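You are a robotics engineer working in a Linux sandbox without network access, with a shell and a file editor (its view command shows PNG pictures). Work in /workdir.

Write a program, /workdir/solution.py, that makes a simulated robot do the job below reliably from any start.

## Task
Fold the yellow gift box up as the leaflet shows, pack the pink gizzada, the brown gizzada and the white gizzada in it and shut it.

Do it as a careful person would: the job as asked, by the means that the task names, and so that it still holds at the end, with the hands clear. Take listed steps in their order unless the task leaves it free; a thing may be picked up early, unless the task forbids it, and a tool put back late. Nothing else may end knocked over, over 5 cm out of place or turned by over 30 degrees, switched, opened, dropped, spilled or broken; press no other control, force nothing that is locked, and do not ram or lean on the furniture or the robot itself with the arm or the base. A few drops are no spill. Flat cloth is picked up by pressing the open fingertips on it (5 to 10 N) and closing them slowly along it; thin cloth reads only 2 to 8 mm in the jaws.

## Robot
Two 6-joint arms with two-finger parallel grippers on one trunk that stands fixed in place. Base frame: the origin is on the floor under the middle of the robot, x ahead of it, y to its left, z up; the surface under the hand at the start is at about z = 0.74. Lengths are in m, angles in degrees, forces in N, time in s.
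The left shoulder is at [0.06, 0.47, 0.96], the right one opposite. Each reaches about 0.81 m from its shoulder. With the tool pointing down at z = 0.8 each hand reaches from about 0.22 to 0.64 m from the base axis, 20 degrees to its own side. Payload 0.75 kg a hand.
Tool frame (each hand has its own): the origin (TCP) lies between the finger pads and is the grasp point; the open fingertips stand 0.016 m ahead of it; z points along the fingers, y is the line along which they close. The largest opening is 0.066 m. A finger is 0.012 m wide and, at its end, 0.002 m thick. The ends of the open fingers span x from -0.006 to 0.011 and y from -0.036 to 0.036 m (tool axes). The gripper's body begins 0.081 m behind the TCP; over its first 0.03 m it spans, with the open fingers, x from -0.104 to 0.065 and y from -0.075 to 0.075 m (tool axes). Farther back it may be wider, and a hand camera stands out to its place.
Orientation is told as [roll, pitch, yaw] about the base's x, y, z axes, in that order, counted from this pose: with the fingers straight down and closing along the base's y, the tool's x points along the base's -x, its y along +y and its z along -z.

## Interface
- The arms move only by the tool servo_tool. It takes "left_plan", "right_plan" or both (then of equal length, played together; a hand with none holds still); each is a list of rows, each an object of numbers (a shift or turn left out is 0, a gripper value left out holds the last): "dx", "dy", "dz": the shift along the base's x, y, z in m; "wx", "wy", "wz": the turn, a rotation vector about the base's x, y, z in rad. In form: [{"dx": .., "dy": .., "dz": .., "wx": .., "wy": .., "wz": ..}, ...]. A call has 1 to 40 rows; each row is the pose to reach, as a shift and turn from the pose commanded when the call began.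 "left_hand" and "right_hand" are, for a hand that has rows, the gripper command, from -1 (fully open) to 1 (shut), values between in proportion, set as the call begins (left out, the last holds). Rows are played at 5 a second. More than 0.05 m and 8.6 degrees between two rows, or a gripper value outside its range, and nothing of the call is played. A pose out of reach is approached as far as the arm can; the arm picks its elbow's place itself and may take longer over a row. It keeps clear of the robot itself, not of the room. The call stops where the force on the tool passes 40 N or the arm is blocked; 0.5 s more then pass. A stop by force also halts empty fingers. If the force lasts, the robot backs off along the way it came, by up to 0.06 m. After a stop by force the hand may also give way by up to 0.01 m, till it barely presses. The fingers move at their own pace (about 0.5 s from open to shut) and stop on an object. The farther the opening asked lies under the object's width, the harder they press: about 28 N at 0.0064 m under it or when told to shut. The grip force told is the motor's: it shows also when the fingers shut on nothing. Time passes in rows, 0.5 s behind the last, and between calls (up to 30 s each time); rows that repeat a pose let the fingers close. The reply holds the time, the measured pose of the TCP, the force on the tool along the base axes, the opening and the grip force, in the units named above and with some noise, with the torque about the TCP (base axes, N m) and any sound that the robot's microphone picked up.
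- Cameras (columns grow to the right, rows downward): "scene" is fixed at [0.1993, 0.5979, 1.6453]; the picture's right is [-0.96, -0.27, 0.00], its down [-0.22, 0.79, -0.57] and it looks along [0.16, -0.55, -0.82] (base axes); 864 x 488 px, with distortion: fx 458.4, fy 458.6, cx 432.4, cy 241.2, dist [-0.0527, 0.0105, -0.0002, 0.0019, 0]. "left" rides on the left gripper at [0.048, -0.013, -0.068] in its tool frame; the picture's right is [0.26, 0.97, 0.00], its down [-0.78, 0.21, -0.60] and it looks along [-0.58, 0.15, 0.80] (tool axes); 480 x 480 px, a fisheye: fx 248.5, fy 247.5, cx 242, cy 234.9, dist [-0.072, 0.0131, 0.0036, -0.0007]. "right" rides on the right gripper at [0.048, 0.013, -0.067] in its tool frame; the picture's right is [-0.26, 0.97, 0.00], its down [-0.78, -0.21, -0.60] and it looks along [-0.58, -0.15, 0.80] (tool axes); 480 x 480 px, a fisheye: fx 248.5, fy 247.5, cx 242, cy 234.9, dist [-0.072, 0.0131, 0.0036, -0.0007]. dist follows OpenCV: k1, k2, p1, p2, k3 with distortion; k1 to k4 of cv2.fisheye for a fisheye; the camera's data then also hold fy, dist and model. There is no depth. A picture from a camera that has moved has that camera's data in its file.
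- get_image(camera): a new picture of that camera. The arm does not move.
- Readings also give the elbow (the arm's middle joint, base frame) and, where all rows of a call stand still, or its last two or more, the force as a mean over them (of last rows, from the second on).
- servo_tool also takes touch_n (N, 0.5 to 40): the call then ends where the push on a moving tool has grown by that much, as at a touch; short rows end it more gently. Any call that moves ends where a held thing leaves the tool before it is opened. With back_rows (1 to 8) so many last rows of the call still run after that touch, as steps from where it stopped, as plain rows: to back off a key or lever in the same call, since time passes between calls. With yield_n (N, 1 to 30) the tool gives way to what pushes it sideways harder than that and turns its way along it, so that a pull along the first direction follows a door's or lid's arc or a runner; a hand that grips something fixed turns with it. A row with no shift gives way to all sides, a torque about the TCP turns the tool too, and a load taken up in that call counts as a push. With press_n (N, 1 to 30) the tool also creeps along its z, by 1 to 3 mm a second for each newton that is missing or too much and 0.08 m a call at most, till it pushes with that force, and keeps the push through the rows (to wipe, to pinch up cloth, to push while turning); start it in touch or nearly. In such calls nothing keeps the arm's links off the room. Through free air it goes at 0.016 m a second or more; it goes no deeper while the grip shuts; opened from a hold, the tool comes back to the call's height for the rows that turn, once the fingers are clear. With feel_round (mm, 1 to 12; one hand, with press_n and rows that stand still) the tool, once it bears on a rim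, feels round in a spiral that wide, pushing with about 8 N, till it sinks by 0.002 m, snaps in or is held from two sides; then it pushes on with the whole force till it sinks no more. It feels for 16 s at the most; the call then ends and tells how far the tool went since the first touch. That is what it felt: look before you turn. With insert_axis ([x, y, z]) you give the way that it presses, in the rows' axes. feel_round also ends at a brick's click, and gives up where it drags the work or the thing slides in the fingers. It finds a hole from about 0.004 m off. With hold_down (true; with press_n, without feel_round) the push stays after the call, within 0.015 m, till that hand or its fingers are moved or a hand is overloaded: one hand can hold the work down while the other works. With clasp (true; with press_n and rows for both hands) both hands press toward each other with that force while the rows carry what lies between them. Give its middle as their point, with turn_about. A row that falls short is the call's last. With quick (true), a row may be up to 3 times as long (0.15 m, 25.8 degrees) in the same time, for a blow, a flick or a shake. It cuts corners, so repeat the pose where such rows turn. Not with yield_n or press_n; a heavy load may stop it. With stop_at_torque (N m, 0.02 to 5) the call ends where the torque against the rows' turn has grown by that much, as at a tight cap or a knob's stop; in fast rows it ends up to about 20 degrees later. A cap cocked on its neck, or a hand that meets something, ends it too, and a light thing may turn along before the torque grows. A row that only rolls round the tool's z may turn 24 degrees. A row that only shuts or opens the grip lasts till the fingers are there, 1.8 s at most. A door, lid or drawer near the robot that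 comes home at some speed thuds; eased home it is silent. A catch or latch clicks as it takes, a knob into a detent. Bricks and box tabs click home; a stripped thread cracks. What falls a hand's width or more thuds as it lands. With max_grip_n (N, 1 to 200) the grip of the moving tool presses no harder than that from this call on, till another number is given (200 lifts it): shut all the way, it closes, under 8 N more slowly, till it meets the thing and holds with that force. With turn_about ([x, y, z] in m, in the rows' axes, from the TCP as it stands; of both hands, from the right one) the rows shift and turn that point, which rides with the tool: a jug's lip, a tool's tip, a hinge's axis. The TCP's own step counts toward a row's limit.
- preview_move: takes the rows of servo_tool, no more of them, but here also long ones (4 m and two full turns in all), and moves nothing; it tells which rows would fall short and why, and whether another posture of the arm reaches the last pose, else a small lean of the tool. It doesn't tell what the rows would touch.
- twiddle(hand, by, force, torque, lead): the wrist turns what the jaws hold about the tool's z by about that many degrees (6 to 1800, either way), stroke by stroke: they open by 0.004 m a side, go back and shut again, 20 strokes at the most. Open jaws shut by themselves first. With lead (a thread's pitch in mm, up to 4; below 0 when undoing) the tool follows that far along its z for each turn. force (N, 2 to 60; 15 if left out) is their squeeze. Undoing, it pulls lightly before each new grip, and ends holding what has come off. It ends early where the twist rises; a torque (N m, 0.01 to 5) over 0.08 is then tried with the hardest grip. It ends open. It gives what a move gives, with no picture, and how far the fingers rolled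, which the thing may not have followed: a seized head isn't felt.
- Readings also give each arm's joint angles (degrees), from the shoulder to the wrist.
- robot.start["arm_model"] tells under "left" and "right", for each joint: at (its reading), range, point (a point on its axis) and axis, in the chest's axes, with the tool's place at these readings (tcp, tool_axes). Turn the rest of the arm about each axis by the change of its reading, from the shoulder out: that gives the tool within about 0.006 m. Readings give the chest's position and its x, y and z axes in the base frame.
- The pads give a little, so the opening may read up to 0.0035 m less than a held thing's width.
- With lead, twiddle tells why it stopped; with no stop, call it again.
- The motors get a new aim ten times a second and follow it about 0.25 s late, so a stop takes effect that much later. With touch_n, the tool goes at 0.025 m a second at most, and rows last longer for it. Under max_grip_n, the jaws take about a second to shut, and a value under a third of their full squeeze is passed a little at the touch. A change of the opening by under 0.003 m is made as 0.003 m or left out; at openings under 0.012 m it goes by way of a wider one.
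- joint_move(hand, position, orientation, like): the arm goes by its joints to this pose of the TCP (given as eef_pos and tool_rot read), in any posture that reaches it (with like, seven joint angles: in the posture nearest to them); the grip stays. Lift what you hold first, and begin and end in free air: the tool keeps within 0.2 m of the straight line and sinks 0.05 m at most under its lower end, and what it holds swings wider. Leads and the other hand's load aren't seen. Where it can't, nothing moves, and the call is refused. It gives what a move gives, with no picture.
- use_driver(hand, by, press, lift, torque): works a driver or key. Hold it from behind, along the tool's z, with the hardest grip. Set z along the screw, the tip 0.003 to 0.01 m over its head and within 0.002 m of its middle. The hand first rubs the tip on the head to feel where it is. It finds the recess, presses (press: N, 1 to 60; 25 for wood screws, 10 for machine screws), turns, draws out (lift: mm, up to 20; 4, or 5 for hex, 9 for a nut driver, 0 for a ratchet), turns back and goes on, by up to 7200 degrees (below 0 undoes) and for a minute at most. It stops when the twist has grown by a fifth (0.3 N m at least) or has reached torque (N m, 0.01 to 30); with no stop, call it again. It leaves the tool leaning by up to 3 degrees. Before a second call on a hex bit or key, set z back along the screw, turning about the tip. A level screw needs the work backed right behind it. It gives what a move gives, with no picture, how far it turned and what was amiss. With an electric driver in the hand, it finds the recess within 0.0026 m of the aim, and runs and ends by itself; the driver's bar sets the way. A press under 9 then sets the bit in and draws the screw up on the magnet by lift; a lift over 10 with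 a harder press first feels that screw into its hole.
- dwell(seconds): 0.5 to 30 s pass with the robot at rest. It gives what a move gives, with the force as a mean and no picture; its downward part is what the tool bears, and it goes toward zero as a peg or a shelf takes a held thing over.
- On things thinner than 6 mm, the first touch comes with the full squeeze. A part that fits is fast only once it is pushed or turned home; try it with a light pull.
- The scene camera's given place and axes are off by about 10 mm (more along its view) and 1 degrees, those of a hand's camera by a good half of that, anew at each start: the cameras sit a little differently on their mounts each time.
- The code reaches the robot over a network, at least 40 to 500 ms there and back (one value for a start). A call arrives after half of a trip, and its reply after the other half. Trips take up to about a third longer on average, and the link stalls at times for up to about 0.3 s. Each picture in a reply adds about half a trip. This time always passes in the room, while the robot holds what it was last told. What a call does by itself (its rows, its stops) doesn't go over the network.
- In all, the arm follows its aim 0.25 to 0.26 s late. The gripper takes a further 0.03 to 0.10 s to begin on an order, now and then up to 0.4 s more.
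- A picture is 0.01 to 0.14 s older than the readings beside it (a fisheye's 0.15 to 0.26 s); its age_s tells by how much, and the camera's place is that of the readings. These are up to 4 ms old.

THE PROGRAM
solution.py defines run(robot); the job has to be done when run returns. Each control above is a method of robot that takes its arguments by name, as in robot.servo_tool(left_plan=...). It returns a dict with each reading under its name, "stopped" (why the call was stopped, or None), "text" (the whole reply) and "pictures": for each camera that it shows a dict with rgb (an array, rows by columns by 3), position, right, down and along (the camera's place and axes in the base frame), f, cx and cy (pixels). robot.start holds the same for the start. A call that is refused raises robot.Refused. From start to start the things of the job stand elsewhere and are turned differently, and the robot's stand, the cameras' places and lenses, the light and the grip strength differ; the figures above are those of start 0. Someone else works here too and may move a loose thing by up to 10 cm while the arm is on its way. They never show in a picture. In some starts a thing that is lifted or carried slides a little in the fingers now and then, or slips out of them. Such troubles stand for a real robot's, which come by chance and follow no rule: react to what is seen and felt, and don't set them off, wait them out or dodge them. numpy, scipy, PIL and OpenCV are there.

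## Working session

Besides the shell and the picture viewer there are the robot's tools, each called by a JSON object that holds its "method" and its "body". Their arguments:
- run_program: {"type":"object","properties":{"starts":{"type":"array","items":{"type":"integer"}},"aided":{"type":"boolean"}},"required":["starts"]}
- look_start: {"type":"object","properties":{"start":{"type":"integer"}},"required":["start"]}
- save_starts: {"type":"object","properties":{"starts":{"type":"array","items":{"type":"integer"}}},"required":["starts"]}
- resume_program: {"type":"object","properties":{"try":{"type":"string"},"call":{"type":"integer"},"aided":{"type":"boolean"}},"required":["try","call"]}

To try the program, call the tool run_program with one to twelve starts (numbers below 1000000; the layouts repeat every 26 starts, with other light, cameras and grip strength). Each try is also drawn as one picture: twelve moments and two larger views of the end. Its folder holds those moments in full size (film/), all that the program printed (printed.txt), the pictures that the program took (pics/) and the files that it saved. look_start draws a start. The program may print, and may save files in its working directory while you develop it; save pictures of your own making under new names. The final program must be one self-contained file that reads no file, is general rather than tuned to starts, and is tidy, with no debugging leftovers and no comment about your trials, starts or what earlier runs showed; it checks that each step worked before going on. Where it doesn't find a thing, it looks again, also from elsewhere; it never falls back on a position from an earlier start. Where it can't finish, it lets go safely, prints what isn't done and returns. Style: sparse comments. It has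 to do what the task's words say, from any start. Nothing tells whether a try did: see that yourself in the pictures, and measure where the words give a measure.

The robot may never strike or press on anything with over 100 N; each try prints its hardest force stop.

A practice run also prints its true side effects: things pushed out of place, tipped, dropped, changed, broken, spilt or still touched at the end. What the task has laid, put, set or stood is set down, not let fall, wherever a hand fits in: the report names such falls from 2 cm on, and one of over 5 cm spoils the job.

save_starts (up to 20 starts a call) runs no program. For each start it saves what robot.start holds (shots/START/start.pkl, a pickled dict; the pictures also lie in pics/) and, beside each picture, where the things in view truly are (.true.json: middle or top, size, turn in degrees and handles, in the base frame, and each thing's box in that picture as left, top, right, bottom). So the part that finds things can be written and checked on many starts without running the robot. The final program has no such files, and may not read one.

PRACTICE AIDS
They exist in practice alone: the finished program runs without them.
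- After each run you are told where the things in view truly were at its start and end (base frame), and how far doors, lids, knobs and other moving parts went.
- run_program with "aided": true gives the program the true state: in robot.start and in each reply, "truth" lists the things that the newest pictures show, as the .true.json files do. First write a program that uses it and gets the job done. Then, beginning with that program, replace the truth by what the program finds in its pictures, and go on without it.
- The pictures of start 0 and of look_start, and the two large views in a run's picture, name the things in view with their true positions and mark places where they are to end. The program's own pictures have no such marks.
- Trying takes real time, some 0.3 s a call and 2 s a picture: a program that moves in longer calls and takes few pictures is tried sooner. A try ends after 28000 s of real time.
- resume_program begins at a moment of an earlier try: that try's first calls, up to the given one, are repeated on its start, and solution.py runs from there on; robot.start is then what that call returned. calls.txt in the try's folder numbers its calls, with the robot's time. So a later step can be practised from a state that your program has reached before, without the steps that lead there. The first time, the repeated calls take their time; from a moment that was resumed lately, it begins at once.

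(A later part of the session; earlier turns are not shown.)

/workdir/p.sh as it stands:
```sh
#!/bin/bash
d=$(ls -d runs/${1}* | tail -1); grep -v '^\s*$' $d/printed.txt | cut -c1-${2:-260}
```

```bash
cd /workdir && cat blank.py && cat ops.py && cat dev.py && cat solution.py
```

```text
from core import *

# ---------------------------------------------------------------- the box (x along it, y toward the lid)

CARD = 3.
WALL_Y, SIDE_X, EAR_X, WING_X, WALL, LID, TOP, INNER = 51.6, 108.2, 105., 97., 48., 99.5, 6.9, 46.


def mirrored(half):
    return half + [(-x, y) for x, y in half[::-1]]


# panel: (the panel that carries it, a point of its crease, the crease's axis and sense, outline on the flat blank)
PANELS = {
    'floor': (None, (0, 0), 0, 1, mirrored([(108.2, -51.6), (108.2, 51.6)])),
    'F': ('floor', (0, -51.6), 0, -1, mirrored([(105, -99.6), (105, -51.6)])),
    'B': ('floor', (0, 51.6), 0, 1, mirrored([(105, 51.6), (105, 99.6)])),
    'L': ('B', (0, 99.6), 0, 1, mirrored([(97, 99.6), (97, 199.1)])),
    'T': ('L', (0, 199.1), 0, 1, mirrored([(92.4, 199.1), (92.4, 222), (86, 236), (73, 241.5)])),
}
for side, sign in (('l', LEFT), ('r', RIGHT)):
    for part, carrier, crease, shape in (
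            ('fe', 'F', 105, [(105, -97.5), (128, -97.5), (151, -83), (151, -57), (147, -52.5), (105, -52.5)]),
            ('be', 'B', 105, [(105, 52.5), (147, 52.5), (151, 57), (151, 83), (128, 97.5), (105, 97.5)]),
            ('w', 'L', 97, [(97, 101), (112, 107), (126, 125), (137, 153), (137, 178), (97, 194)]),
            ('o', 'floor', 108.2, [(108.2, -51.6), (156.3, -51.6), (156.3, 51.6), (108.2, 51.6)]),
            ('t', side + 'o', 156.3, [(156.3, -48.5), (163.2, -48.5), (163.2, 48.5), (156.3, 48.5)]),
            ('i', side + 't', 163.2, [(163.2, -48.5), (209, -46), (209, 46), (163.2, 48.5)])):
        PANELS[side + part] = (carrier, (sign * crease, 0), 1, -sign, [(sign * x, y) for x, y in shape[::sign]])
HINGES = list(PANELS)[1:]


def folded(angle):
    """For each panel, the turn and shift that take it from the flat blank to its place."""
    poses = {'floor': (np.eye(3), ZERO)}
    for name in HINGES:
        carrier, point, axis, sense, _ = PANELS[name]
        (R, t), turn, point = poses[carrier], about(axis, sense * angle[name]), vec(*point, CARD / 2)
        poses[name] = R @ turn, t + R @ (point - turn @ point)
    return poses


class Box:
    def __init__(self):
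        self.place, self.angle = vec(0, 0, 0), dict.fromkeys(HINGES, 0.)

    @property
    def yaw(self):
        return self.place[2]

    def world(self, p):
        return p @ about(2, self.yaw).T + vec(*self.place[:2], TABLE)

    def local(self, p):
        return (p - vec(*self.place[:2], TABLE)) @ about(2, self.yaw)

    def point(self, panel, p, **angles):
        R, t = folded({**self.angle, **angles})[panel]
        return R @ p + t

    def way(self, k, p, facing=0, tilt=0, lean=0, finger=0, force=ZERO, corner=True):
        """A way in the box's frame, told for the right hand and mirrored for the left.

        facing: bearing of the camera's side of the hand; tilt: slope of the closing line; lean: turn about that line.
        p and force belong to the lowest corner of a fingertip that lies finger mm along the closing line."""
        R = about(2, facing) @ about(0, tilt) @ about(1, lean) @ np.diag([1., -1, -1])
        arm = R @ vec(np.clip(lean, -6, 6) * corner, finger, 0)
        M = about(2, self.yaw) @ np.diag([k, 1., 1])
        force = M @ force
        return Way(self.world((p - arm) * vec(k, 1, 1)), M @ R @ np.diag([1., k, 1]), force, np.cross(M @ arm, force))

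    def grasp(self, k, panel, x, y, bearing, back=0, force=ZERO, **angles):
        """A way with the pads on both faces of a panel; x, y and the bearing of the wrist are told on the flat blank."""
        turn, shift = folded({**self.angle, **angles})[panel]
        R = turn @ about(2, bearing) @ np.array([[0, 0, -1.], [1, 0, 0], [0, -1, 0]])
        p = turn @ vec(x, y, CARD / 2) + shift - back * R[:, 2]
        M = about(2, self.yaw) @ np.diag([k, 1., 1])
        return Way(self.world(p * vec(k, 1, 1)), M @ R @ np.diag([1., k, 1]), M @ force)
from blank import *


class Job(Rig):
    def __init__(self, robot):
        super().__init__(robot)
        self.box = Box()

    def note(self, tag=''):
        pass

    def raise_hands(self, hands, by, opening=None):
        ways = {k: self.arm[k].target() for k in hands}
        self.move({k: [Way(w.p, w.R), Way(w.p + (0, 0, by), w.R)] for k, w in ways.items()}, opening=opening)

    def pin(self, k, x, y, force, tilt, lean, facing=0, over=30):
        way = lambda z, f=0: self.box.way(k, (x, y, z), facing, tilt, lean, force=(0, 0, -f))
        self.travel({k: way(30)}, over, opening=0)
        self.move({k: [way(12), way(CARD), way(CARD, force)]}, speed=40, rest=1)

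    def pry(self, hands, x, y, facing, lean, grip, end=-27):
        """Bends up a flat flap: one fingertip holds the blank down at x, y while the other lifts the flap's edge."""
        tilt = dict.fromkeys(hands, 1.)

        def ways(z, more, width=66, press=0):
            return {k: self.box.way(k, (x, y, z), facing, tilt[k] + more, lean, -width / 2, (0, 0, -press)) for k in hands}

        def arc(tilts, press=10):
            return {k: [ways(2, t, np.interp(t, (-30, 0), (55, 60)), press)[k] for t in tilts] for k in hands}

        self.travel(ways(14, 3), 60, opening=66)
        self.move(ways(4, 3), speed=25)
        self.move(ways(4, 3, press=7), rest=2)
        table = {k: self.arm[k].fingertip(1)[2] for k in hands}
        for _ in range(3):
            self.move(ways(2, 0, press=10), rest=2)
            hover = {k: self.arm[k].fingertip(1)[2] - table[k] for k in hands}
            print('   hover', hover, 'step', [round(self.arm[k].fingertip(-1)[2] - table[k], 1) for k in hands], tilt)
            if all(.2 < h < .7 for h in hover.values()):
                break
            for k in hands:
                tilt[k] += hover[k] - .45 if hover[k] > .15 else -.6
        self.move(ways(2, 0, 60, 10), opening=46, grip=grip, rest=6)
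        self.note('grip')
        self.move(arc(np.linspace(0, end, 5)), turn=20)
        self.note('lift')
        self.wait(4)
        self.note('dwell')
        self.move(arc((-20, -12), 8), turn=25)
        self.move(ways(35, 0), opening=66, speed=60)
        self.note('free')

    def lift_front(self):
        self.pry(NAME, 78, -39, 0, 22, 8)

    def fold_front(self):
        def way(y, z, force=ZERO, tilt=3):
            return self.box.way(RIGHT, (24, y, z), 0, tilt, 25, 33, force)
        start = self.box.angle['F']
        deep = WALL * sin(start) - 3
        self.move({RIGHT: way(-106, 40)})
        self.pin(LEFT, 6, 38, 18, -15, 30)
        self.move({RIGHT: way(-106, 3)}, speed=50)
        up = [way(-WALL_Y - WALL * cos(a) - CARD * sin(a), CARD + WALL * sin(a) - CARD * cos(a) - deep,
                  (0, np.interp(a, (30, 90), (9, 5)), 4 * cos(a) * (a > start))) for a in np.linspace(start, 90, 8)]
        r = WALL - deep
        over = [way(-WALL_Y - r * cos(a) - CARD * sin(a), CARD + r * sin(a) - CARD * cos(a), (0, 5 * sin(a), 5 * cos(a)))
                for a in np.linspace(100, 155, 6)]
        for w in up[:1],up[1:4],up[4:],over:
            self.move({RIGHT: w}, speed=40)
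            self.note('push')
        self.wait(7)
        self.note('dwell')
        self.move({RIGHT: over[-2::-1] + [way(-70, 42), way(-75, 70)]}, speed=60)
        self.raise_hands([LEFT], 60)
        self.note('free')

    def fold_back(self):
        box = self.box
        def scoop(x, z):
            return box.way(RIGHT, (x, 163, z), 90, 50, 0, 15)
        def carry(a, press=0):
            wing, bearing = np.interp(a, (10, 40, 70, 110, 148), (38, 22, 8, 0, -12)), np.interp(a, (10, 70), (0, 25))
            force = (0, -2.5 * sin(a) - press * cos(a), 2.5 * cos(a) - press * sin(a))
            return box.grasp(RIGHT, 'rw', 116, 163, bearing, force=force, B=a, L=0, rw=wing)
        self.travel({RIGHT: scoop(148, 14)}, 50, opening=30)
        self.pin(LEFT, 0, 6, 18, 20, 10, over=60)
        self.move({RIGHT: [scoop(146, 4), scoop(124, 4)]}, speed=30)
        self.note('under')
        self.move({RIGHT: [scoop(124, 14)]}, speed=30)
        self.note('raised')
        self.move({RIGHT: carry(8)}, opening=0, grip=25, speed=30, rest=3)
        self.note('grip')
        for a in (30, 55, 80):
            self.move({RIGHT: [carry(a - 12), carry(a)]}, speed=60)
            self.note(a)
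        self.move({RIGHT: carry(80, 6)})
        self.move({LEFT: [box.way(LEFT, (0, 6, CARD), 0, 20, 10), box.way(LEFT, (10, -10, 65), 0, 20, 10), box.way(LEFT, (230, -40, 110), 0, 0, 10)]})
        self.note('unpinned')
        for a in (100, 124, 148):
            self.move({RIGHT: [carry(a - 12, 6), carry(a, 4)]}, speed=60)
            self.note(a)
        self.wait(7)
        self.note('dwell')
        self.move({RIGHT: [carry(a) for a in (130, 110, 88)]}, speed=80)
        self.jaws([RIGHT], 30)
        w = self.arm[RIGHT].target()
        self.move({RIGHT: Way(w.p - 50 * w.R[:, 2], w.R)})
        self.note('free')
import pickle,traceback,sys
from ops import *
np.set_printoptions(precision=1,suppress=True,linewidth=200)
SHORT={'front wall':'F','back wall':'B','lid':'L','tuck flap':'T'}
for s in ('left','right'):
    for a,b in (('front ear','fe'),('back ear','be'),('outer wall','o'),('wall top','t'),('inner wall','i'),('lid wing','w')): SHORT[s+' '+a]=s[0]+b
class Spy:
    def __init__(s,robot,n=0): s.r=robot;s.n=n;s.start=robot.start;s.truth=robot.start.get('truth');s.Refused=robot.Refused;s.pics=[]
    def __getattr__(s,name):
        def f(**kw):
            r=getattr(s.r,name)(**kw);s.n+=1;s.truth=r.get('truth',s.truth)
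            extra=[l for l in r['text'].split('\n') if not l.startswith(('t:','left_','right_','chest','left joints','right joints','stop'))]
            if name!='get_image' and (extra or r['stopped']): print('  !!',r['stopped'],str(extra)[:300])
            return r
        return f
def true_state(t):
    t=t['things'] if isinstance(t,dict) else t
    T={x['name']:x for x in t};b=T['yellow gift box']
    A={SHORT[n[16:]]:x['now'] for n,x in T.items() if 'now' in x}
    P=[((0,0),b['centre'][:2])]+[(p,T['yellow gift box '+n]['pivot'][:2]) for n,p in (('front wall',(0,-51.6)),('back wall',(0,51.6)),('left outer wall',(-108.2,0)),('right outer wall',(108.2,0))) if 'yellow gift box '+n in T]
    a=np.array([p for p,_ in P],float);w=np.array([q for _,q in P])*1000
    x=least_squares(lambda x:np.r_[(a@about(2,x[2])[:2,:2].T+x[:2]-w).ravel(),x[2]-b['yaw']],np.r_[w[0],b['yaw']]).x
    return x,A,b['tilt'],{n.split()[0]:vec(*x['centre'])*1000 for n,x in T.items() if n.endswith('gizzada')}
def fmt(A): return ' '.join(f'{n}={A[n]:.0f}' for n in sorted(A) if abs(A[n])>1.5)
CAL22={LEFT:np.r_[.42,.72,-.65,-1.31,3.47,-1.52,11.36,1.67,2.73+1,np.zeros(6)],RIGHT:np.r_[-1.79,.03,0,5.33,-2.35,.62,-8.16,-4.31,.7+1,np.zeros(6)]}
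class Dev(Job):
    verbose=True
    def note(s,tag=''):
        o=f'{s.robot.n} {tag}'
        if s.verbose:
          for k,a in s.arm.items():
            p=s.box.local(a.pose().p);e=p-s.box.local(a.target().p)
            o+=f' | {NAME[k][0]} {p.round().astype(int)} e{e.round().astype(int)} w{a.width:.0f}'
        if s.robot.truth:
            x,A,tilt,_=true_state(s.robot.truth);d=s.box.local(np.r_[x[:2],TABLE])[:2]
            o+=f' | box d{d} {wrap(x[2]-s.box.yaw):.1f} {"tilt %s "%tilt if tilt else ""}{fmt(A)}'
        print(o,flush=True)
    def play(s,rows,options):
        import geo
        c={}
        if s.verbose:
          n=max(map(len,rows.values()));W=s._ways[:] if 0 else None
          for i in sorted(set(list(range(0,n,2))+[n-1])):
            h={}
            for k,a in s.arm.items():
                w=a.width if NAME[k]+'_hand' not in options else 33*(1-options[NAME[k]+'_hand'])
                h[k]=(s._aimed[k][i] if k in rows else a.target(),w)
            for key,v in geo.clear(s.box,h,leaf=635-s.box.place[0]).items(): c[key]=min(v,c.get(key,1e9))
          c={k:v for k,v in c.items() if not ('.f' in k.split('/')[0] and '.' not in k.split('/')[1] and k.split('/')[1] not in('table','leaflet'))}
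          t=geo.worst(c,s.margin)
          if t: print('   ~',s.robot.n+1,t)
        for k in rows: del s._aimed[k][:len(rows[k])]
        super().play(rows,options)
    margin=8
    def move(s,*a,**kw):
        s._aimed={k:[] for k in NAME}
        for k,arm in s.arm.items(): arm.aim=(lambda k,arm:lambda w:(s._aimed[k].append(w),Arm.aim(arm,w))[1])(k,arm)
        try: super().move(*a,**kw)
        finally:
            for arm in s.arm.values(): del arm.aim
    def shot(s,c='scene'): return s.robot.get_image(camera=c)
class Truthy(Dev):
    def track(s,*a,**kw):
        x,A,_,G=true_state(s.robot.truth);s.box.place=x;s.box.angle.update(A);s.cakes=G
def drive(robot,stages,resume=None,cls=Truthy):
    spy=Spy(robot,resume[1] if resume else 0);job=cls(spy);hist={}
    try:
        if resume:
            hist=pickle.load(open(f'/workdir/runs/{resume[0]}/hist.pkl','rb'));hist={n:v for n,v in hist.items() if n<=resume[1]}
            job.__dict__.update(pickle.loads(hist[resume[1]]))
        else:
            job.synchronise()
            if cls is Truthy:
                for k in NAME: job.arm[k].errors=CAL22[k]
                job.track()
        for st in stages:
            eval(st,dict(globals(),j=job)) if isinstance(st,str) else st(job)
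            hist[spy.n]=pickle.dumps({k:v for k,v in job.__dict__.items() if k!='robot'})
            print('== done',st if isinstance(st,str) else st.__name__,'call',spy.n,'t',job.reply['t'])
    except Exception: print(traceback.format_exc()[-900:]);job.note('exc')
    finally: pickle.dump(hist,open('hist.pkl','wb'));print('\n'*3+' '*3000)
def tips(j,k):
    a=j.arm[k];p,R=a.pose()[:2]
    return [min((j.box.local(p+R@vec(x,s*k*a.width/2,0)) for x in(-6,6)),key=lambda v:v[2]) for s in(-1,1)]
import sys; sys.path.insert(0,'/workdir')
from dev import *
def trial(j,hands,x,y,facing,lean,grip,hover,names,press=10,steps=(-1.5,-3,-4.5,-6,-8)):
    print('--',hands,x,y,'lean',lean,'grip',grip,'hover',hover)
    j.track();tilt=dict.fromkeys(hands,1.5)
    ways=lambda z,more,width=66,press=0:{k:j.box.way(k,(x,y,z),facing,tilt[k]+more,lean,-width/2,(0,0,-press)) for k in hands}
    j.travel(ways(14,3),40,opening=66);j.move(ways(4,3),speed=25);j.move(ways(4,3,press=7),rest=2)
    table={k:j.arm[k].fingertip(1)[2] for k in hands}
    j.move(ways(2,-.5,press=press),rest=2)
    for k in hands: tilt[k]+=-.5+(j.arm[k].fingertip(1)[2]-table[k]-hover)/1.15
    j.move(ways(2,0,press=press),rest=2)
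    def pr(t):
        A=true_state(j.robot.truth)[1]
        print(t,' | '.join(f'A {j.box.local(j.arm[k].fingertip(1))[:2]} {j.arm[k].fingertip(1)[2]-table[k]:.1f} B {j.box.local(j.arm[k].fingertip(-1))[:2]} {j.arm[k].fingertip(-1)[2]-table[k]:.1f} w{j.arm[k].width:.1f} g{j.reply[NAME[k]+"_finger_force"]}' for k in hands),[A.get(n) for n in names])
    j.shot(NAME[hands[0]]);pr('set')
    j.move(ways(2,0,60,press),opening=46,grip=grip,rest=6);pr('grip');j.shot(NAME[hands[0]])
    for t in steps:
        j.move(ways(2,t,60,press),turn=10);pr(t)
        if min(j.arm[k].width for k in hands)<49: break
    j.move(ways(2,-2,60,press));j.move(ways(30,0),opening=66,speed=60);j.shot(NAME[hands[0]])
def a(j):
    j.verbose=False
    for g,h in ((8,.45),(8,-1),(5,.2),(12,.2)): trial(j,[RIGHT,LEFT],78,-39,0,22,g,h,['F'])
    j.move({LEFT:j.box.way(LEFT,(200,0,120),0,0,15)})
    for g,h,l in ((6,.45,-25),(4,.2,-25),(9,.2,-25)): trial(j,[RIGHT],76,165,90,l,g,h,['rw'],steps=(-1.5,-3,-4.5,-6))
def run(robot): drive(robot,[a],resume=('029_start22',7))
```

View /workdir/start0/pics/000_scene.png

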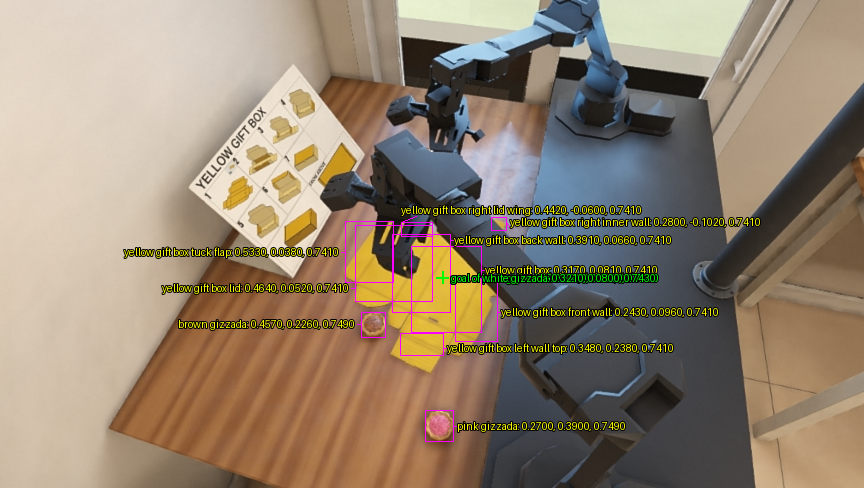

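```bash
cd /workdir && ./p.sh 030 | head -120; cat geo.py; cat mont.py; cat vis.py; cat cam.py
```

```text
-- [1, -1] 78 -39 lean 22 grip 8 hover 0.45
set A [  79.3 -107.6] 0.9 B [ 79.1 -42.2] 2.6 w65.4 g0.0 | A [ -81.3 -105.3] 0.6 B [-82.  -39.9] 2.1 w65.4 g0.0 [0.0]
grip A [ 79.4 -98.4] 0.9 B [ 79.1 -42.3] 2.6 w56.2 g8.4 | A [-81.6 -99.8] 0.3 B [-82.  -39.8] 1.9 w60.0 g7.6 [0.2]
-1.5 A [ 79.6 -98.5] 2.3 B [ 79.3 -42.3] 2.7 w56.2 g8.9 | A [-81.6 -99.9] 2.0 B [-81.9 -39.9] 2.0 w60.0 g7.3 [1.8]
-3 A [ 79.4 -98.3] 3.7 B [ 79.2 -42.1] 2.6 w56.2 g8.2 | A [-81.6 -99.4] 3.6 B [-81.9 -39.8] 2.0 w59.7 g6.8 [3.6]
-4.5 A [ 79.4 -98.2] 5.3 B [ 79.2 -42. ] 2.7 w56.2 g7.8 | A [-81.6 -99.6] 5.1 B [-81.8 -39.9] 2.1 w59.7 g6.3 [5.3]
-6 A [ 79.7 -97.8] 6.9 B [ 79.4 -42. ] 3.0 w55.9 g7.8 | A [-81.5 -99.2] 6.6 B [-81.8 -39.7] 2.2 w59.7 g6.3 [6.8]
-8 A [ 79.6 -97.6] 8.7 B [ 79.4 -42. ] 2.9 w55.9 g7.2 | A [-81.7 -98.7] 9.2 B [-82.  -39.5] 2.3 w59.7 g6.4 [9.0]
-- [1, -1] 78 -39 lean 22 grip 8 hover -1
set A [  78.5 -106.3] -0.1 B [ 78.8 -40.7] 3.3 w65.7 g0.1 | A [ -80.  -105.5] -0.0 B [-80.7 -39.8] 3.0 w65.7 g0.1 [1.4]
grip A [  78.6 -103.7] -0.3 B [ 78.3 -45.6] 2.3 w58.1 g4.6 | A [ -80.4 -103.3] -0.1 B [-80.3 -46.3] 2.1 w57.0 g7.1 [1.4]
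-1.5 A [  78.7 -100. ] 0.9 B [ 78.4 -45.7] 2.5 w54.3 g6.6 | A [ -80.1 -102.7] 0.8 B [-80.  -46.5] 2.0 w56.2 g5.0 [2.4]
-3 A [ 78.5 -99.9] 2.7 B [ 78.3 -45.6] 2.6 w54.3 g6.8 | A [ -80.1 -102.2] 2.4 B [-80.  -46.3] 1.9 w55.9 g9.2 [4.5]
-4.5 A [ 78.6 -99.8] 3.8 B [ 78.5 -45.5] 2.6 w54.3 g6.4 | A [ -80.2 -102.4] 3.7 B [-80.1 -46.5] 1.9 w55.9 g9.0 [5.9]
-6 A [ 78.5 -99.8] 5.4 B [ 78.4 -45.6] 2.5 w54.3 g5.4 | A [ -80.4 -102.2] 5.5 B [-80.1 -46.4] 2.0 w55.9 g8.3 [7.7]
-8 A [ 78.6 -99.4] 7.3 B [ 78.5 -45.3] 2.6 w54.3 g5.5 | A [ -80.5 -101.9] 7.3 B [-80.3 -46.2] 2.1 w55.9 g8.4 [9.8]
-- [1, -1] 78 -39 lean 22 grip 5 hover 0.2
set A [  79.6 -105.6] -0.0 B [ 79.7 -39.6] 2.5 w66.1 g0.1 | A [ -79.2 -105.3] -0.2 B [-79.5 -39.6] 2.0 w65.7 g0.2 [1.2]
grip A [ 79.8 -98.2] 0.5 B [ 79.5 -40.1] 2.5 w58.1 g7.2 | A [ -79.1 -100. ] 0.1 B [-79.4 -39.6] 2.0 w60.4 g6.8 [1.4]
-1.5 A [ 79.9 -98.3] 2.0 B [ 79.6 -40.2] 2.7 w58.1 g6.6 | A [ -79.3 -100.3] 1.6 B [-79.6 -39.9] 2.0 w60.4 g6.7 [2.9]
-3 A [ 79.9 -98. ] 3.6 B [ 79.7 -39.9] 2.7 w58.1 g6.5 | A [ -79.2 -100.1] 3.4 B [-79.5 -39.7] 2.2 w60.4 g7.0 [5.0]
-4.5 A [ 79.8 -98. ] 5.0 B [ 80.  -39.9] 2.6 w58.1 g6.5 | A [ -79.5 -100.1] 5.0 B [-79.7 -39.7] 2.1 w60.4 g6.1 [6.9]
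-6 A [ 80.  -97.5] 6.4 B [ 80.1 -39.9] 2.6 w57.8 g6.2 | A [-79.4 -99.8] 6.4 B [-79.6 -39.9] 2.1 w60.0 g6.6 [8.7]
-8 A [ 79.7 -97.3] 8.6 B [ 79.8 -39.8] 2.6 w57.8 g6.2 | A [-79.7 -99.3] 8.5 B [-79.8 -39.7] 2.1 w60.0 g5.3 [11.0]
-- [1, -1] 78 -39 lean 22 grip 12 hover 0.2
set A [  79.1 -106.6] -0.2 B [ 79. -41.] 2.3 w65.7 g0.1 | A [ -81.6 -105.9] 0.3 B [-82.  -40.2] 2.4 w65.7 g0.1 [0.9]
grip A [ 79.8 -99.3] 0.5 B [ 79.6 -42. ] 2.4 w57.4 g9.2 | A [ -81.7 -100.7] 0.1 B [-81.9 -41.4] 2.1 w59.3 g10.1 [1.2]
-1.5 A [ 79.6 -99.2] 1.8 B [ 79.5 -42.2] 2.6 w57.0 g9.5 | A [ -81.6 -100.9] 2.0 B [-81.6 -41.6] 2.3 w59.3 g9.6 [2.9]
-3 A [ 79.8 -99. ] 3.4 B [ 79.6 -42. ] 2.6 w57.0 g9.7 | A [ -81.7 -100.5] 3.4 B [-81.7 -41.3] 2.2 w59.3 g9.2 [4.7]
-4.5 A [ 80.  -98.9] 5.0 B [ 79.8 -42. ] 2.5 w57.0 g9.6 | A [ -81.7 -100.2] 5.3 B [-81.7 -41. ] 2.3 w59.3 g9.3 [6.5]
-6 A [ 79.7 -98.8] 6.3 B [ 79.7 -42. ] 2.5 w57.0 g10.3 | A [ -81.8 -100.1] 6.5 B [-81.7 -41. ] 2.3 w59.3 g9.7 [7.8]
-8 A [ 79.5 -98.2] 8.3 B [ 79.6 -41.9] 2.4 w56.6 g10.0 | A [-81.8 -99.7] 8.8 B [-81.6 -41.2] 2.4 w58.9 g9.8 [10.1]
-- [1] 76 165 lean -25 grip 6 hover 0.45
set A [140.7 165. ] 0.1 B [ 75.  165.3] 2.1 w65.7 g0.1 [0.0]
grip A [137.4 164.3] 0.6 B [ 76.3 164.7] 2.0 w61.2 g5.4 [0.6]
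-1.5 A [137.4 164.5] 2.0 B [ 76.6 164.7] 2.0 w60.8 g5.2 [2.6]
-3 A [137.1 164.3] 3.9 B [ 76.3 164.7] 2.1 w60.8 g4.5 [5.3]
-4.5 A [137.1 164.5] 5.4 B [ 76.4 164.8] 2.0 w60.8 g4.9 [7.9]
-6 A [136.8 164.4] 7.3 B [ 76.6 164.8] 2.2 w60.4 g4.0 [10.4]
-- [1] 76 165 lean -25 grip 4 hover 0.2
set A [143.7 164.8] 0.3 B [ 78. 165.] 1.8 w65.7 g0.1 [0.9]
grip A [137.1 164.3] 0.0 B [ 78.7 164.8] 1.6 w58.5 g4.8 [1.1]
-1.5 A [137.2 164.5] 1.7 B [ 78.7 164.9] 1.8 w58.5 g4.4 [3.2]
-3 A [137.1 164.4] 3.3 B [ 78.6 164.9] 1.9 w58.5 g4.2 [5.6]
-4.5 A [136.8 164.4] 5.1 B [ 78.8 164.9] 1.9 w58.1 g3.7 [8.2]
-6 A [136.6 164.5] 6.7 B [ 78.7 165. ] 1.9 w58.1 g3.2 [10.8]
-- [1] 76 165 lean -25 grip 9 hover 0.2
set A [143.3 164.2] -0.1 B [ 77.3 164.7] 1.9 w66.1 g0.1 [0.8]
grip A [138.1 163.8] 0.3 B [ 78.8 164.1] 1.8 w59.3 g7.1 [0.9]
-1.5 A [137.8 164.3] 2.1 B [ 78.5 164.5] 1.9 w59.3 g6.7 [3.5]
-3 A [137.9 164.2] 3.5 B [ 78.6 164.5] 1.9 w59.3 g6.5 [5.7]
-4.5 A [137.6 164.2] 4.8 B [ 78.4 164.5] 1.9 w59.3 g6.0 [7.7]
-6 A [137.3 164.1] 6.7 B [ 78.6 164.5] 1.8 w58.9 g5.4 [10.7]
== done a call 117 t 119.5
from blank import *
from scipy.spatial import ConvexHull
from functools import lru_cache
np.set_printoptions(precision=1,suppress=True,linewidth=200)
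def bx(x,y,z): return np.array([(a,b,c) for a in x for b in y for c in z],float)
class Part:
    def __init__(s,V):
        h=ConvexHull(V);s.V=V[h.vertices];s.E=np.unique(h.equations.round(6),axis=0);s.T=V[h.simplices]
        e={tuple(sorted((t[i],t[i-1]))) for t in h.simplices for i in range(3)}
        s.P=np.concatenate([np.linspace(V[a],V[b],int(norm(V[a]-V[b])/6)+2) for a,b in e])
    def dist(s,P): return (P@s.E[:,:3].T+s.E[:,3]).max(1).min()
@lru_cache(None)
def parts(k,w):
    D={}
    for s,n in ((1,'f+'),(-1,'f-')):
        V=np.r_[bx((-6,6),(0,2),(0,)),bx((-20,20),(0,20),(-40,)),bx((-29,29),(2,26),(-60,)),bx((-29,29),(4,28),(-68,)),bx((-22,22),(5,28),(-97,))]
        V[:,1]=s*(V[:,1]+w/2);D[n]=Part(V)
    D['rail']=Part(bx((-32,23),(-75,75),(-97,-118)))
    D['body']=Part(np.r_[bx((-40,20),(-26,26),(-118,)),bx((-38,38),(-38,38),(-160,-235))])
    D['d405']=Part(np.array([(x,y,z) for y in(-23,23) for x,z in((-40,-147),(-76,-153),(-108,-135),(-100,-107),(-66,-125),(-40,-128))],float))
    D['cam']=Part(np.array([(x,k*12+y,z) for y in(-12,12) for x,z in((22,-104),(22,-98),(50,-84),(63,-96),(48,-111))],float))
    return D
def _pts(poly):
    poly=np.array(poly,float)
    e=np.concatenate([np.linspace(a,b,int(norm(a-b)/2)+2) for a,b in zip(poly,np.roll(poly,-1,0))])
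    g=np.mgrid[poly[:,0].min():poly[:,0].max():3,poly[:,1].min():poly[:,1].max():3].reshape(2,-1).T
    g=g[[cv2.pointPolygonTest(poly.astype(np.float32),tuple(p),False)>0 for p in g]]
    p=np.r_[e,g];return np.c_[p,np.full(len(p),1.5)]
PTS={n:_pts(v[4]) for n,v in PANELS.items()}
ARM={k:Arm.__new__(Arm) for k in NAME}
for k,a in ARM.items(): a.k=k;a.errors=np.zeros(15)
def mkbox(x=360,y=0,**A):
    b=Box();b.place=vec(x,y,-90)
    for n,v in A.items():
        for m in ([n] if n in HINGES else ['l'+n,'r'+n]): b.angle[m]=v
    return b
def forearm(k,way):
    q=ARM[k].solve(way);J=chain(k,q)[3];return np.linspace(J[3],J[2],12)
def clear(box,hands,leaf=270):
    """hands: {k:(way,width)} -> {label: clearance}"""
    F=folded(box.angle);W={n:box.world(PTS[n]@F[n][0].T+F[n][1]) for n in PTS};out={}
    for k,(way,w) in hands.items():
        h=NAME[k][0].upper();D=parts(k,round(w))
        for n,P in W.items():
            Q=(P-way.p)@way.R
            for m,part in D.items():
                lo,hi=part.V.min(0)-30,part.V.max(0)+30;q=Q[((Q>lo)&(Q<hi)).all(1)]
                if len(q): out[f'{h}.{m}/{n}']=part.dist(q)-1.5
        for m,part in D.items():
            V=part.V@way.R.T+way.p
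            if m[0]!='f': out[f'{h}.{m}/table']=V[:,2].min()-TABLE
            else: out[f'{h}.{m}/table']=V[part.V[:,2]<-30][:,2].min()-TABLE+15
            out[f'{h}.{m}/stand']=np.maximum(V[:,0]-185,V[:,2]-880).min()+10
            out[f'{h}.{m}/leaflet']=(box.place[0]+leaf+.3*(V[:,2]-TABLE)-V[:,0]).min()
        q=ARM[k].solve(way);m=np.minimum(q-LIMITS[0],LIMITS[1]-q);out[f'{h}.joint{m.argmin()+1}']=m.min()*2
    if len(hands)==2:
        for k in NAME:
            (a,wa),(b,wb)=hands[k],hands[-k]
            for m,p in parts(k,round(wa)).items():
                Q=(p.P@a.R.T+a.p-b.p)@b.R
                for n,o in parts(-k,round(wb)).items():
                    key=f'L.{m}/R.{n}' if k==LEFT else f'L.{n}/R.{m}';out[key]=min(out.get(key,1e9),o.dist(Q))
            for n,o in parts(-k,round(wb)).items(): out[f'{NAME[k][0].upper()}.arm/{n}']=o.dist((forearm(k,a)-b.p)@b.R)-30
    return out
def worst(c,lim=12,skip=(),n=8): return ' '.join(f'{k}={v:.0f}' for k,v in sorted(c.items(),key=lambda x:x[1]) if v<lim and not any(s in k for s in skip))[:n*22]
def low(c,skip=()): return min(v for k,v in c.items() if not any(s in k for s in skip))
def render(box,hands,az=20,el=25,size=420,scale=1.,centre=(0,0,80)):
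    V=about(0,el-90)@about(2,-az);T=[];F=folded(box.angle)
    for n,v in PANELS.items():
        p=np.c_[v[4],np.full(len(v[4]),1.5)]@F[n][0].T+F[n][1];c=p.mean(0)
        T+=[(np.array([c,a,b]),(40,200,240),(1,2)) for a,b in zip(p,np.roll(p,-1,0))]
    for k,(way,w) in hands.items():
        for part in parts(k,round(w)).values(): T+=[(box.local(t@way.R.T+way.p),(200,140,110) if k==LEFT else (120,130,200),None) for t in part.T]
    im=np.full((size,size,3),255,np.uint8);Z=np.full((size,size),-1e9);yy,xx=np.mgrid[:size,:size]
    for t,col,e in T:
        u=(t-centre)@V.T*scale*[1,-1,1]+[size/2,size/2,0];n=np.cross(u[1]-u[0],u[2]-u[0])
        if abs(n[2])<1e-6: continue
        m=np.zeros((size,size),np.uint8);cv2.fillConvexPoly(m,np.int32(u[:,:2]*8),1,8,3);m=m>0
        z=np.clip(u[0,2]-(n[0]*(xx[m]-u[0,0])+n[1]*(yy[m]-u[0,1]))/n[2],u[:,2].min(),u[:,2].max());ok=z>Z[m];n/=norm(n)
        i=(yy[m][ok],xx[m][ok]);Z[i]=z[ok];im[i]=np.array(col)*(.5+.5*abs(n@[.3,-.5,.81]))
    return im
def show(frames,views=((0,5),(90,5),(25,40)),**kw):
    cv2.imwrite('m.png',np.vstack([np.hstack([render(b,h,*v,**kw) for v in views]) for b,h in frames]))
import cv2,numpy as np,glob,sys
# mont.py run pattern[,pattern] [cols] [width] [crop x0,y0,x1,y1]
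d=glob.glob(f'runs/{sys.argv[1]}*')[0]
f=[]
for p in sys.argv[2].split(','): f+=sorted(glob.glob(f'{d}/pics/*{p}*.png')) if not p.startswith('f') else sorted(glob.glob(f'{d}/film/{p[1:]}*.png'))
cols=int(sys.argv[3]) if len(sys.argv)>3 else 3
W=int(sys.argv[4]) if len(sys.argv)>4 else 500
ims=[]
for x in f:
    i=cv2.imread(x)
    if len(sys.argv)>5 and i.shape[1]>480:
        a=list(map(int,sys.argv[5].split(',')));i=i[a[1]:a[3],a[0]:a[2]]
    i=cv2.resize(i,(W,int(W*i.shape[0]/i.shape[1])),interpolation=cv2.INTER_CUBIC if W>i.shape[1] else cv2.INTER_AREA)
    cv2.putText(i,x.split('/')[-1][:-4],(5,18),0,.55,(0,255,0),2);ims.append(i)
rows=[]
for k in range(0,len(ims),cols):
    r=ims[k:k+cols];h=max(i.shape[0] for i in r);o=np.zeros((h,W*cols,3),np.uint8)
    for j,i in enumerate(r): o[:i.shape[0],j*W:(j+1)*W]=i
    rows.append(o)
cv2.imwrite('m.png',np.vstack(rows))
from kin import *
import cv2
from scipy.optimize import least_squares
from cam import project
TH=2.6
HALF=[(9,-99.6),(105,-99.6),(105,-97.5),(128,-97.5),(151,-83),(151,-57),(147,-52.5),(156,-51.6),(156,-48.5),(163,-48.5),(209,-46),(209,-10),(209,10),(209,46),(163,48.5),(156,48.5),(156,51.6),(147,52.5),(151,57),(151,83),(128,97.5),(105,97.5),(100,101),(112,107),(126,125),(137,153),(137,178),(99,193),(97,199),(92.4,199),(92.4,222),(86,236),(73,241.5)]
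OUT=np.array(HALF+[(-x,y) for x,y in HALF[::-1]],float)
def yellow(rgb):
    f=rgb.astype(np.float32);return (f[...,1]-f[...,2])-.6*np.abs(f[...,0]-f[...,1]-.15*f[...,0])
def sample(img,uv):
    sh=uv.shape[:-1];uv=uv.reshape(-1,1,2).astype(np.float32)
    o=np.concatenate([cv2.remap(img,uv[i:i+30000],None,cv2.INTER_LINEAR) for i in range(0,len(uv),30000)])
    return o.reshape(sh+img.shape[2:])
def moved(c,x):
    R=rv(x[3:]);return dict(c,position=c['position']+x[:3],right=R@c['right'],down=R@c['down'],along=R@c['along'])
def outline(step=4):
    P=[];N=[];I=[]
    for k,(a,b) in enumerate(zip(OUT,np.roll(OUT,-1,0))):
        L=np.linalg.norm(b-a)
        if L<12 or (abs(a[0])==abs(b[0]) and abs(a[0])==9) or abs(a[1])==10==abs(b[1]): continue
        for t in np.arange(3,L-2,step): P.append(a+(b-a)*t/L);N.append(np.array([b[1]-a[1],a[0]-b[0]])/L);I.append(k)
    return np.array(P),np.array(N),np.array(I)
def fitcam(c,bc,yaw,ranges=(30,20,12,6,4,3)):
    P,N,I=outline();Rb=rz(yaw)
    W=np.c_[P,np.full(len(P),TH)]/1000@Rb.T+bc;WN=np.c_[N,0*N[:,0]]@Rb.T
    Y=cv2.GaussianBlur(yellow(c['rgb']),(0,0),.7);V=c['rgb'].astype(np.float32)
    x=np.zeros(6)
    for rg in ranges:
        cc=moved(c,x);uv=project(cc,W);t=project(cc,W+np.cross([0,0,1],WN)*.001)-uv;n=np.c_[t[:,1],-t[:,0]];n/=np.linalg.norm(n,axis=1)[:,None]
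        n*=np.sign(((project(cc,W+WN*.001)-uv)*n).sum(1))[:,None]
        s=np.arange(-rg-4,rg+4.01,.5);S=uv[:,None]+n[:,None]*s[None,:,None]
        y=sample(Y,S);gr=y[:,:-4]-y[:,4:];k=np.argmax(gr[:,6:-6],1)+8;r=np.arange(len(k))
        out=sample(V,S[r,np.minimum(k+7,len(s)-1)])
        good=(y[r,k-5]>50)&(gr[r,k-2]>20)&(y[r,k+6]<.6*y[r,k-5])&(out[:,0]>100)&(np.hypot(*(uv-[c['cx'],c['cy']]).T)<(245 if c['model']=='fisheye' else 1e9))&(uv>2).all(1)&(uv[:,0]<Y.shape[1]-3)&(uv[:,1]<Y.shape[0]-3)
        a,b,d=gr[r,k-3],gr[r,k-2],gr[r,k-1];off=s[k]+.5*np.clip(.5*(a-d)/(a-2*b+d-1e-6),-1,1)
        tg=uv+n*off[:,None]
        if good.sum()<30: return None
        f=lambda x:np.r_[((project(moved(c,x),W[good])-tg[good])*n[good]).sum(1),x*np.array([1/.01]*3+[1/.07]*3)*(1+rg/3)]
        sol=least_squares(f,x,loss='cauchy',f_scale=max(.6,rg/6),x_scale=[.01]*3+[.05]*3);x=sol.x
    e=sol.fun[:-6];J=sol.jac
    return dict(x=x,cam=moved(c,x),n=int((abs(e)<1.5).sum()),rms=np.sqrt(np.mean(np.minimum(e**2,2.25))),H=J.T@J,pts=tg[good],e=e,seg=I[good],P=P[good],N=N[good],nn=n[good])
def draw(c,bc,yaw,f=None):
    im=cv2.resize(c['rgb'][:,:,::-1],None,fx=2,fy=2,interpolation=cv2.INTER_CUBIC)
    P=np.concatenate([np.linspace(a,b,12) for a,b in zip(OUT,np.roll(OUT,-1,0))])
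    W=np.c_[P,np.full(len(P),TH)]/1000@rz(yaw).T+bc
    for cc,col in ((c,(255,0,0)),)+(((f['cam'],(0,0,255)),) if f else ()):
        cv2.polylines(im,[np.int32((project(cc,W)*2+.5)*8)],True,col,1,cv2.LINE_AA,3)
    return im
import numpy as np, cv2, json
def load(p):
    c=json.load(open(p+'.json'))
    c={k:(np.array(v) if isinstance(v,list) else v) for k,v in c.items()}
    c['rgb']=cv2.imread(p+'.png')[:,:,::-1].copy()
    return c
def project(c,P):
    P=np.asarray(P,float)
    d=P-c['position']
    x,y,z=d@c['right'],d@c['down'],d@c['along']
    k=c['dist']
    if c['model']=='fisheye':
        r=np.hypot(x,y)+1e-12; t=np.arctan2(r,z); t2=t*t
        s=t*(1+t2*(k[0]+t2*(k[1]+t2*(k[2]+t2*k[3]))))/r
        u,v=x*s,y*s
    else:
        x,y=x/z,y/z; r2=x*x+y*y; s=1+r2*(k[0]+r2*(k[1]+r2*k[4]))
        u=x*s+2*k[2]*x*y+k[3]*(r2+2*x*x); v=y*s+k[2]*(r2+2*y*y)+2*k[3]*x*y
    return np.stack([u*c['f']+c['cx'],v*c['fy']+c['cy']],-1)
def truth(i):
    T={}
    for c in ('scene','left','right'):
        for t in json.load(open(f'shots/{i}/pics/000_{c}.true.json'))['things']: T[t['name']]=t
    return T
```

```bash
cd /workdir && ls runs pics old | head -120; cat runs/029_start22/solution.py; ./p.sh 029 | head -40; ./p.sh 027 | head -40
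```

```text
old:
an1.py
an2.py
an3.py
an4.py
an5.py
an6.py
an7.py
g1.py
sil.py

pics:

runs:
003_start9
004_start9
005_start9
006_start22
006_start9
007_start22
008_start22
009_start22
010_start22
011_start22
011_start4
011_start9
012_start22
013_start22
014_start22
015_start22
016_start22
017_start22
018_start22
019_start22
020_start22
021_start22
022_start22
023_start22
024_start22
025_start22
026_start22
027_start22
028_start22
029_start22
030_start22
import sys; sys.path.insert(0,'/workdir')
from dev import *
def shift(j):
    w=lambda y,z,f:{k:j.box.way(k,(80,y,z),0,0,15,force=(0,.35*f,-f)) for k in NAME}
    j.move(w(30,20,0),opening=0);j.move(w(30,3,0),speed=30);j.move(w(30,3,4));j.move(w(48,3,4),speed=30);j.raise_hands(NAME,30);j.track();j.note()
def run(robot): drive(robot,[shift,'j.lift_front(),j.track()','j.fold_front(),j.track()','j.move({LEFT:j.box.way(LEFT,(120,0,120),0,0,15)})','j.pry([RIGHT],76,165,90,-25,6),j.track()','j.fold_back(),j.track()'])
7  | l [-78  39  36] e[-3  4  1] w0 | r [80 40 34] e[ 6  4 -1] w0 | box d[0. 0.] 0.0 
== done shift call 7 t 9.9
   hover {-1: np.float64(1.141573840116962), 1: np.float64(2.1966139156870668)} step [np.float64(1.8), np.float64(2.7)] {-1: 1.0, 1: 1.0}
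   hover {-1: np.float64(0.3183265073777193), 1: np.float64(0.09083443288204762)} step [np.float64(2.0), np.float64(2.8)] {-1: np.float64(1.691573840116962), 1: np.float64(2.7466139156870666)}
   hover {-1: np.float64(0.23261133933192468), 1: np.float64(0.7658549181599028)} step [np.float64(2.0), np.float64(2.7)] {-1: np.float64(1.5599003474946813), 1: np.float64(2.1466139156870665)}
14 grip | l [-74 -69   6] e[-2  0  3] w62 | r [ 75 -70   4] e[ 3 -1  1] w57 | box d[0.1 0. ] -0.0 
15 lift | l [-75 -57  17] e[-3  6  1] w46 | r [ 76 -61  15] e[3 2 0] w46 | box d[ 0.  -0.2] -0.1 
16 dwell | l [-75 -57  17] e[-3  6  1] w45 | r [ 76 -61  15] e[3 2 0] w46 | box d[ 0.  -0.2] -0.1 
18 free | l [-72 -73  35] e[ 1 -1 -2] w66 | r [ 72 -73  37] e[ 0 -1  1] w66 | box d[-1.2  2.6] 0.2 
== done j.lift_front(),j.track() call 18 t 29.7
   ~ 19 L.d405/R.d405=-7
   ~ 20 L.d405/R.d405=-12
  !! stopped in row 5 (right hand): the arm was blocked; the commanded pose is now the measured one []
le "/workdir/core.py", line 236, in travel
    self.move(paths, speed=150, turn=40, opening=opening, grip=None if opening is None else 200)
    ~~~~~~~~~^^^^^^^^^^^^^^^^^^^^^^^^^^^^^^^^^^^^^^^^^^^^^^^^^^^^^^^^^^^^^^^^^^^^^^^^^^^^^^^^^^^
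  File "/workdir/dev.py", line 58, in move
    try: super().move(*a,**kw)
         ~~~~~~~~~~~~^^^^^^^^^
  File "/workdir/core.py", line 216, in move
    self.play({k: x[i:i + 40] for k, x in rows.items()}, dict(options))
    ~~~~~~~~~^^^^^^^^^^^^^^^^^^^^^^^^^^^^^^^^^^^^^^^^^^^^^^^^^^^^^^^^^^
  File "/workdir/dev.py", line 53, in play
    super().play(rows,options)
    ~~~~~~~~~~~~^^^^^^^^^^^^^^
  File "/workdir/core.py", line 228, in play
    raise Trouble(f'a move was cut short ({self.reply["stopped"] or "out of reach"})')
core.Trouble: a move was cut short (stopped in row 5 (right hand): the arm was blocked; the commanded pose is now the measured one)
20 exc | l [-45  -4  22] e[0 0 0] w0 | r [ 55 -21  41] e[37 52 -4] w66 | box d[ 0. -0.] -0.0 
7  | l [-78  39  35] e[-3  4  0] w0 | r [78 40 36] e[4 5 2] w0 | box d[0. 0.] 0.0 
== done shift call 7 t 9.5
11 grip | l [-75 -74   6] e[-3 -5  3] w63 | r [ 74 -71   4] e[ 1 -2  2] w57 | box d[-0.1 -1.5] 0.2 
12 lift | l [-76 -66  20] e[-4 -2  3] w56 | r [ 75 -65  18] e[ 2 -2  1] w54 | box d[-0.1 -1.5] 0.2 F=36
15 free | l [-72 -74  33] e[ 0 -2  1] w66 | r [ 71 -73  33] e[-1 -1  1] w66 | box d[0.1 2.8] 0.2 F=15
== done j.lift_front(),j.track() call 15 t 23.8
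20 push | l [ 0 41  6] e[0 2 1] w0 | r [ 18 -64   9] e[0 2 2] w66 | box d[0.  0.6] 0.3 F=15
21 push | l [-2 45  7] e[-1  6  1] w0 | r [ 18 -51  33] e[0 3 2] w66 | box d[-1.2  4.8] 1.1 tilt 3 B=3 F=35
22 push | l [-2 45  7] e[-2  6  1] w0 | r [ 18 -22  47] e[0 0 1] w66 | box d[-1.4  4.8] 1.1 tilt 1 F=80
23 push | l [-2 45  7] e[-2  6  1] w0 | r [17 16 30] e[-1  0  7] w66 | box d[-1.4  4.8] 1.1 F=141 lfe=-11 rfe=-11
24 dwell | l [-2 45  7] e[-2  6  1] w0 | r [18 18 27] e[-1  2  4] w66 | box d[-1.4  5. ] 1.1 F=147 lfe=-28 rfe=-28
26 free | l [-4 43 66] e[-3  4  0] w0 | r [ 20 -45  73] e[ 2 -3 -1] w66 | box d[-1.8  4. ] 1.2 F=86 lfe=-13 rfe=-13
== done j.fold_front(),j.track() call 26 t 50.3
== done j.move({LEFT:j.box.way(LEFT,(120,0,120),0,0,15)}) call 27 t 52.1
32 grip | l [-115    0  121] e[-1  0 -1] w0 | r [114 174   3] e[8 3 0] w59 | box d[1.1 0.7] -0.1 lfe=-13
33 lift | l [-116    0  121] e[-1  0 -1] w0 | r [100 169  12] e[ 0 -1 -6] w27 | box d[ 3.9 -2.7] -0.8 lfe=-13
34 dwell | l [-116    0  121] e[-1  0  0] w0 | r [ 98 164   5] e[ -1  -6 -12] w0 | box d[ 8. -5.] -2.4 lfe=-13
36 free | l [-116    0  122] e[-1  0  0] w0 | r [111 171  39] e[2 1 1] w66 | box d[ 1.1 -2. ] -0.6 F=86 lfe=-13
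== done j.pry(RIGHT,137,165,-25),j.track() call 36 t 71.2
Traceback (most recent call last):
  File "/workdir/dev.py", line 54, in drive
    eval(st,dict(globals(),j=job)) if isinstance(st,str) else st(job)
    ~~~~^^^^^^^^^^^^^^^^^^^^^^^^^^
  File "<string>", line 1, in <module>
  File "/workdir/ops.py", line 84, in fold_back
    self.move({RIGHT: [scoop(150, 40), scoop(148, 14)]}, opening=30)
    ~~~~~~~~~^^^^^^^^^^^^^^^^^^^^^^^^^^^^^^^^^^^^^^^^^^^^^^^^^^^^^^^
  File "/workdir/core.py", line 198, in move
    raise Trouble(f'the {NAME[k]} hand cannot reach there')
core.Trouble: the right hand cannot reach there
36 exc | l [-117    0  122] e[-1  0  0] w0 | r [108 174  39] e[2 1 1] w66 | box d[0. 0.] 0.0 F=86 lfe=-13
```

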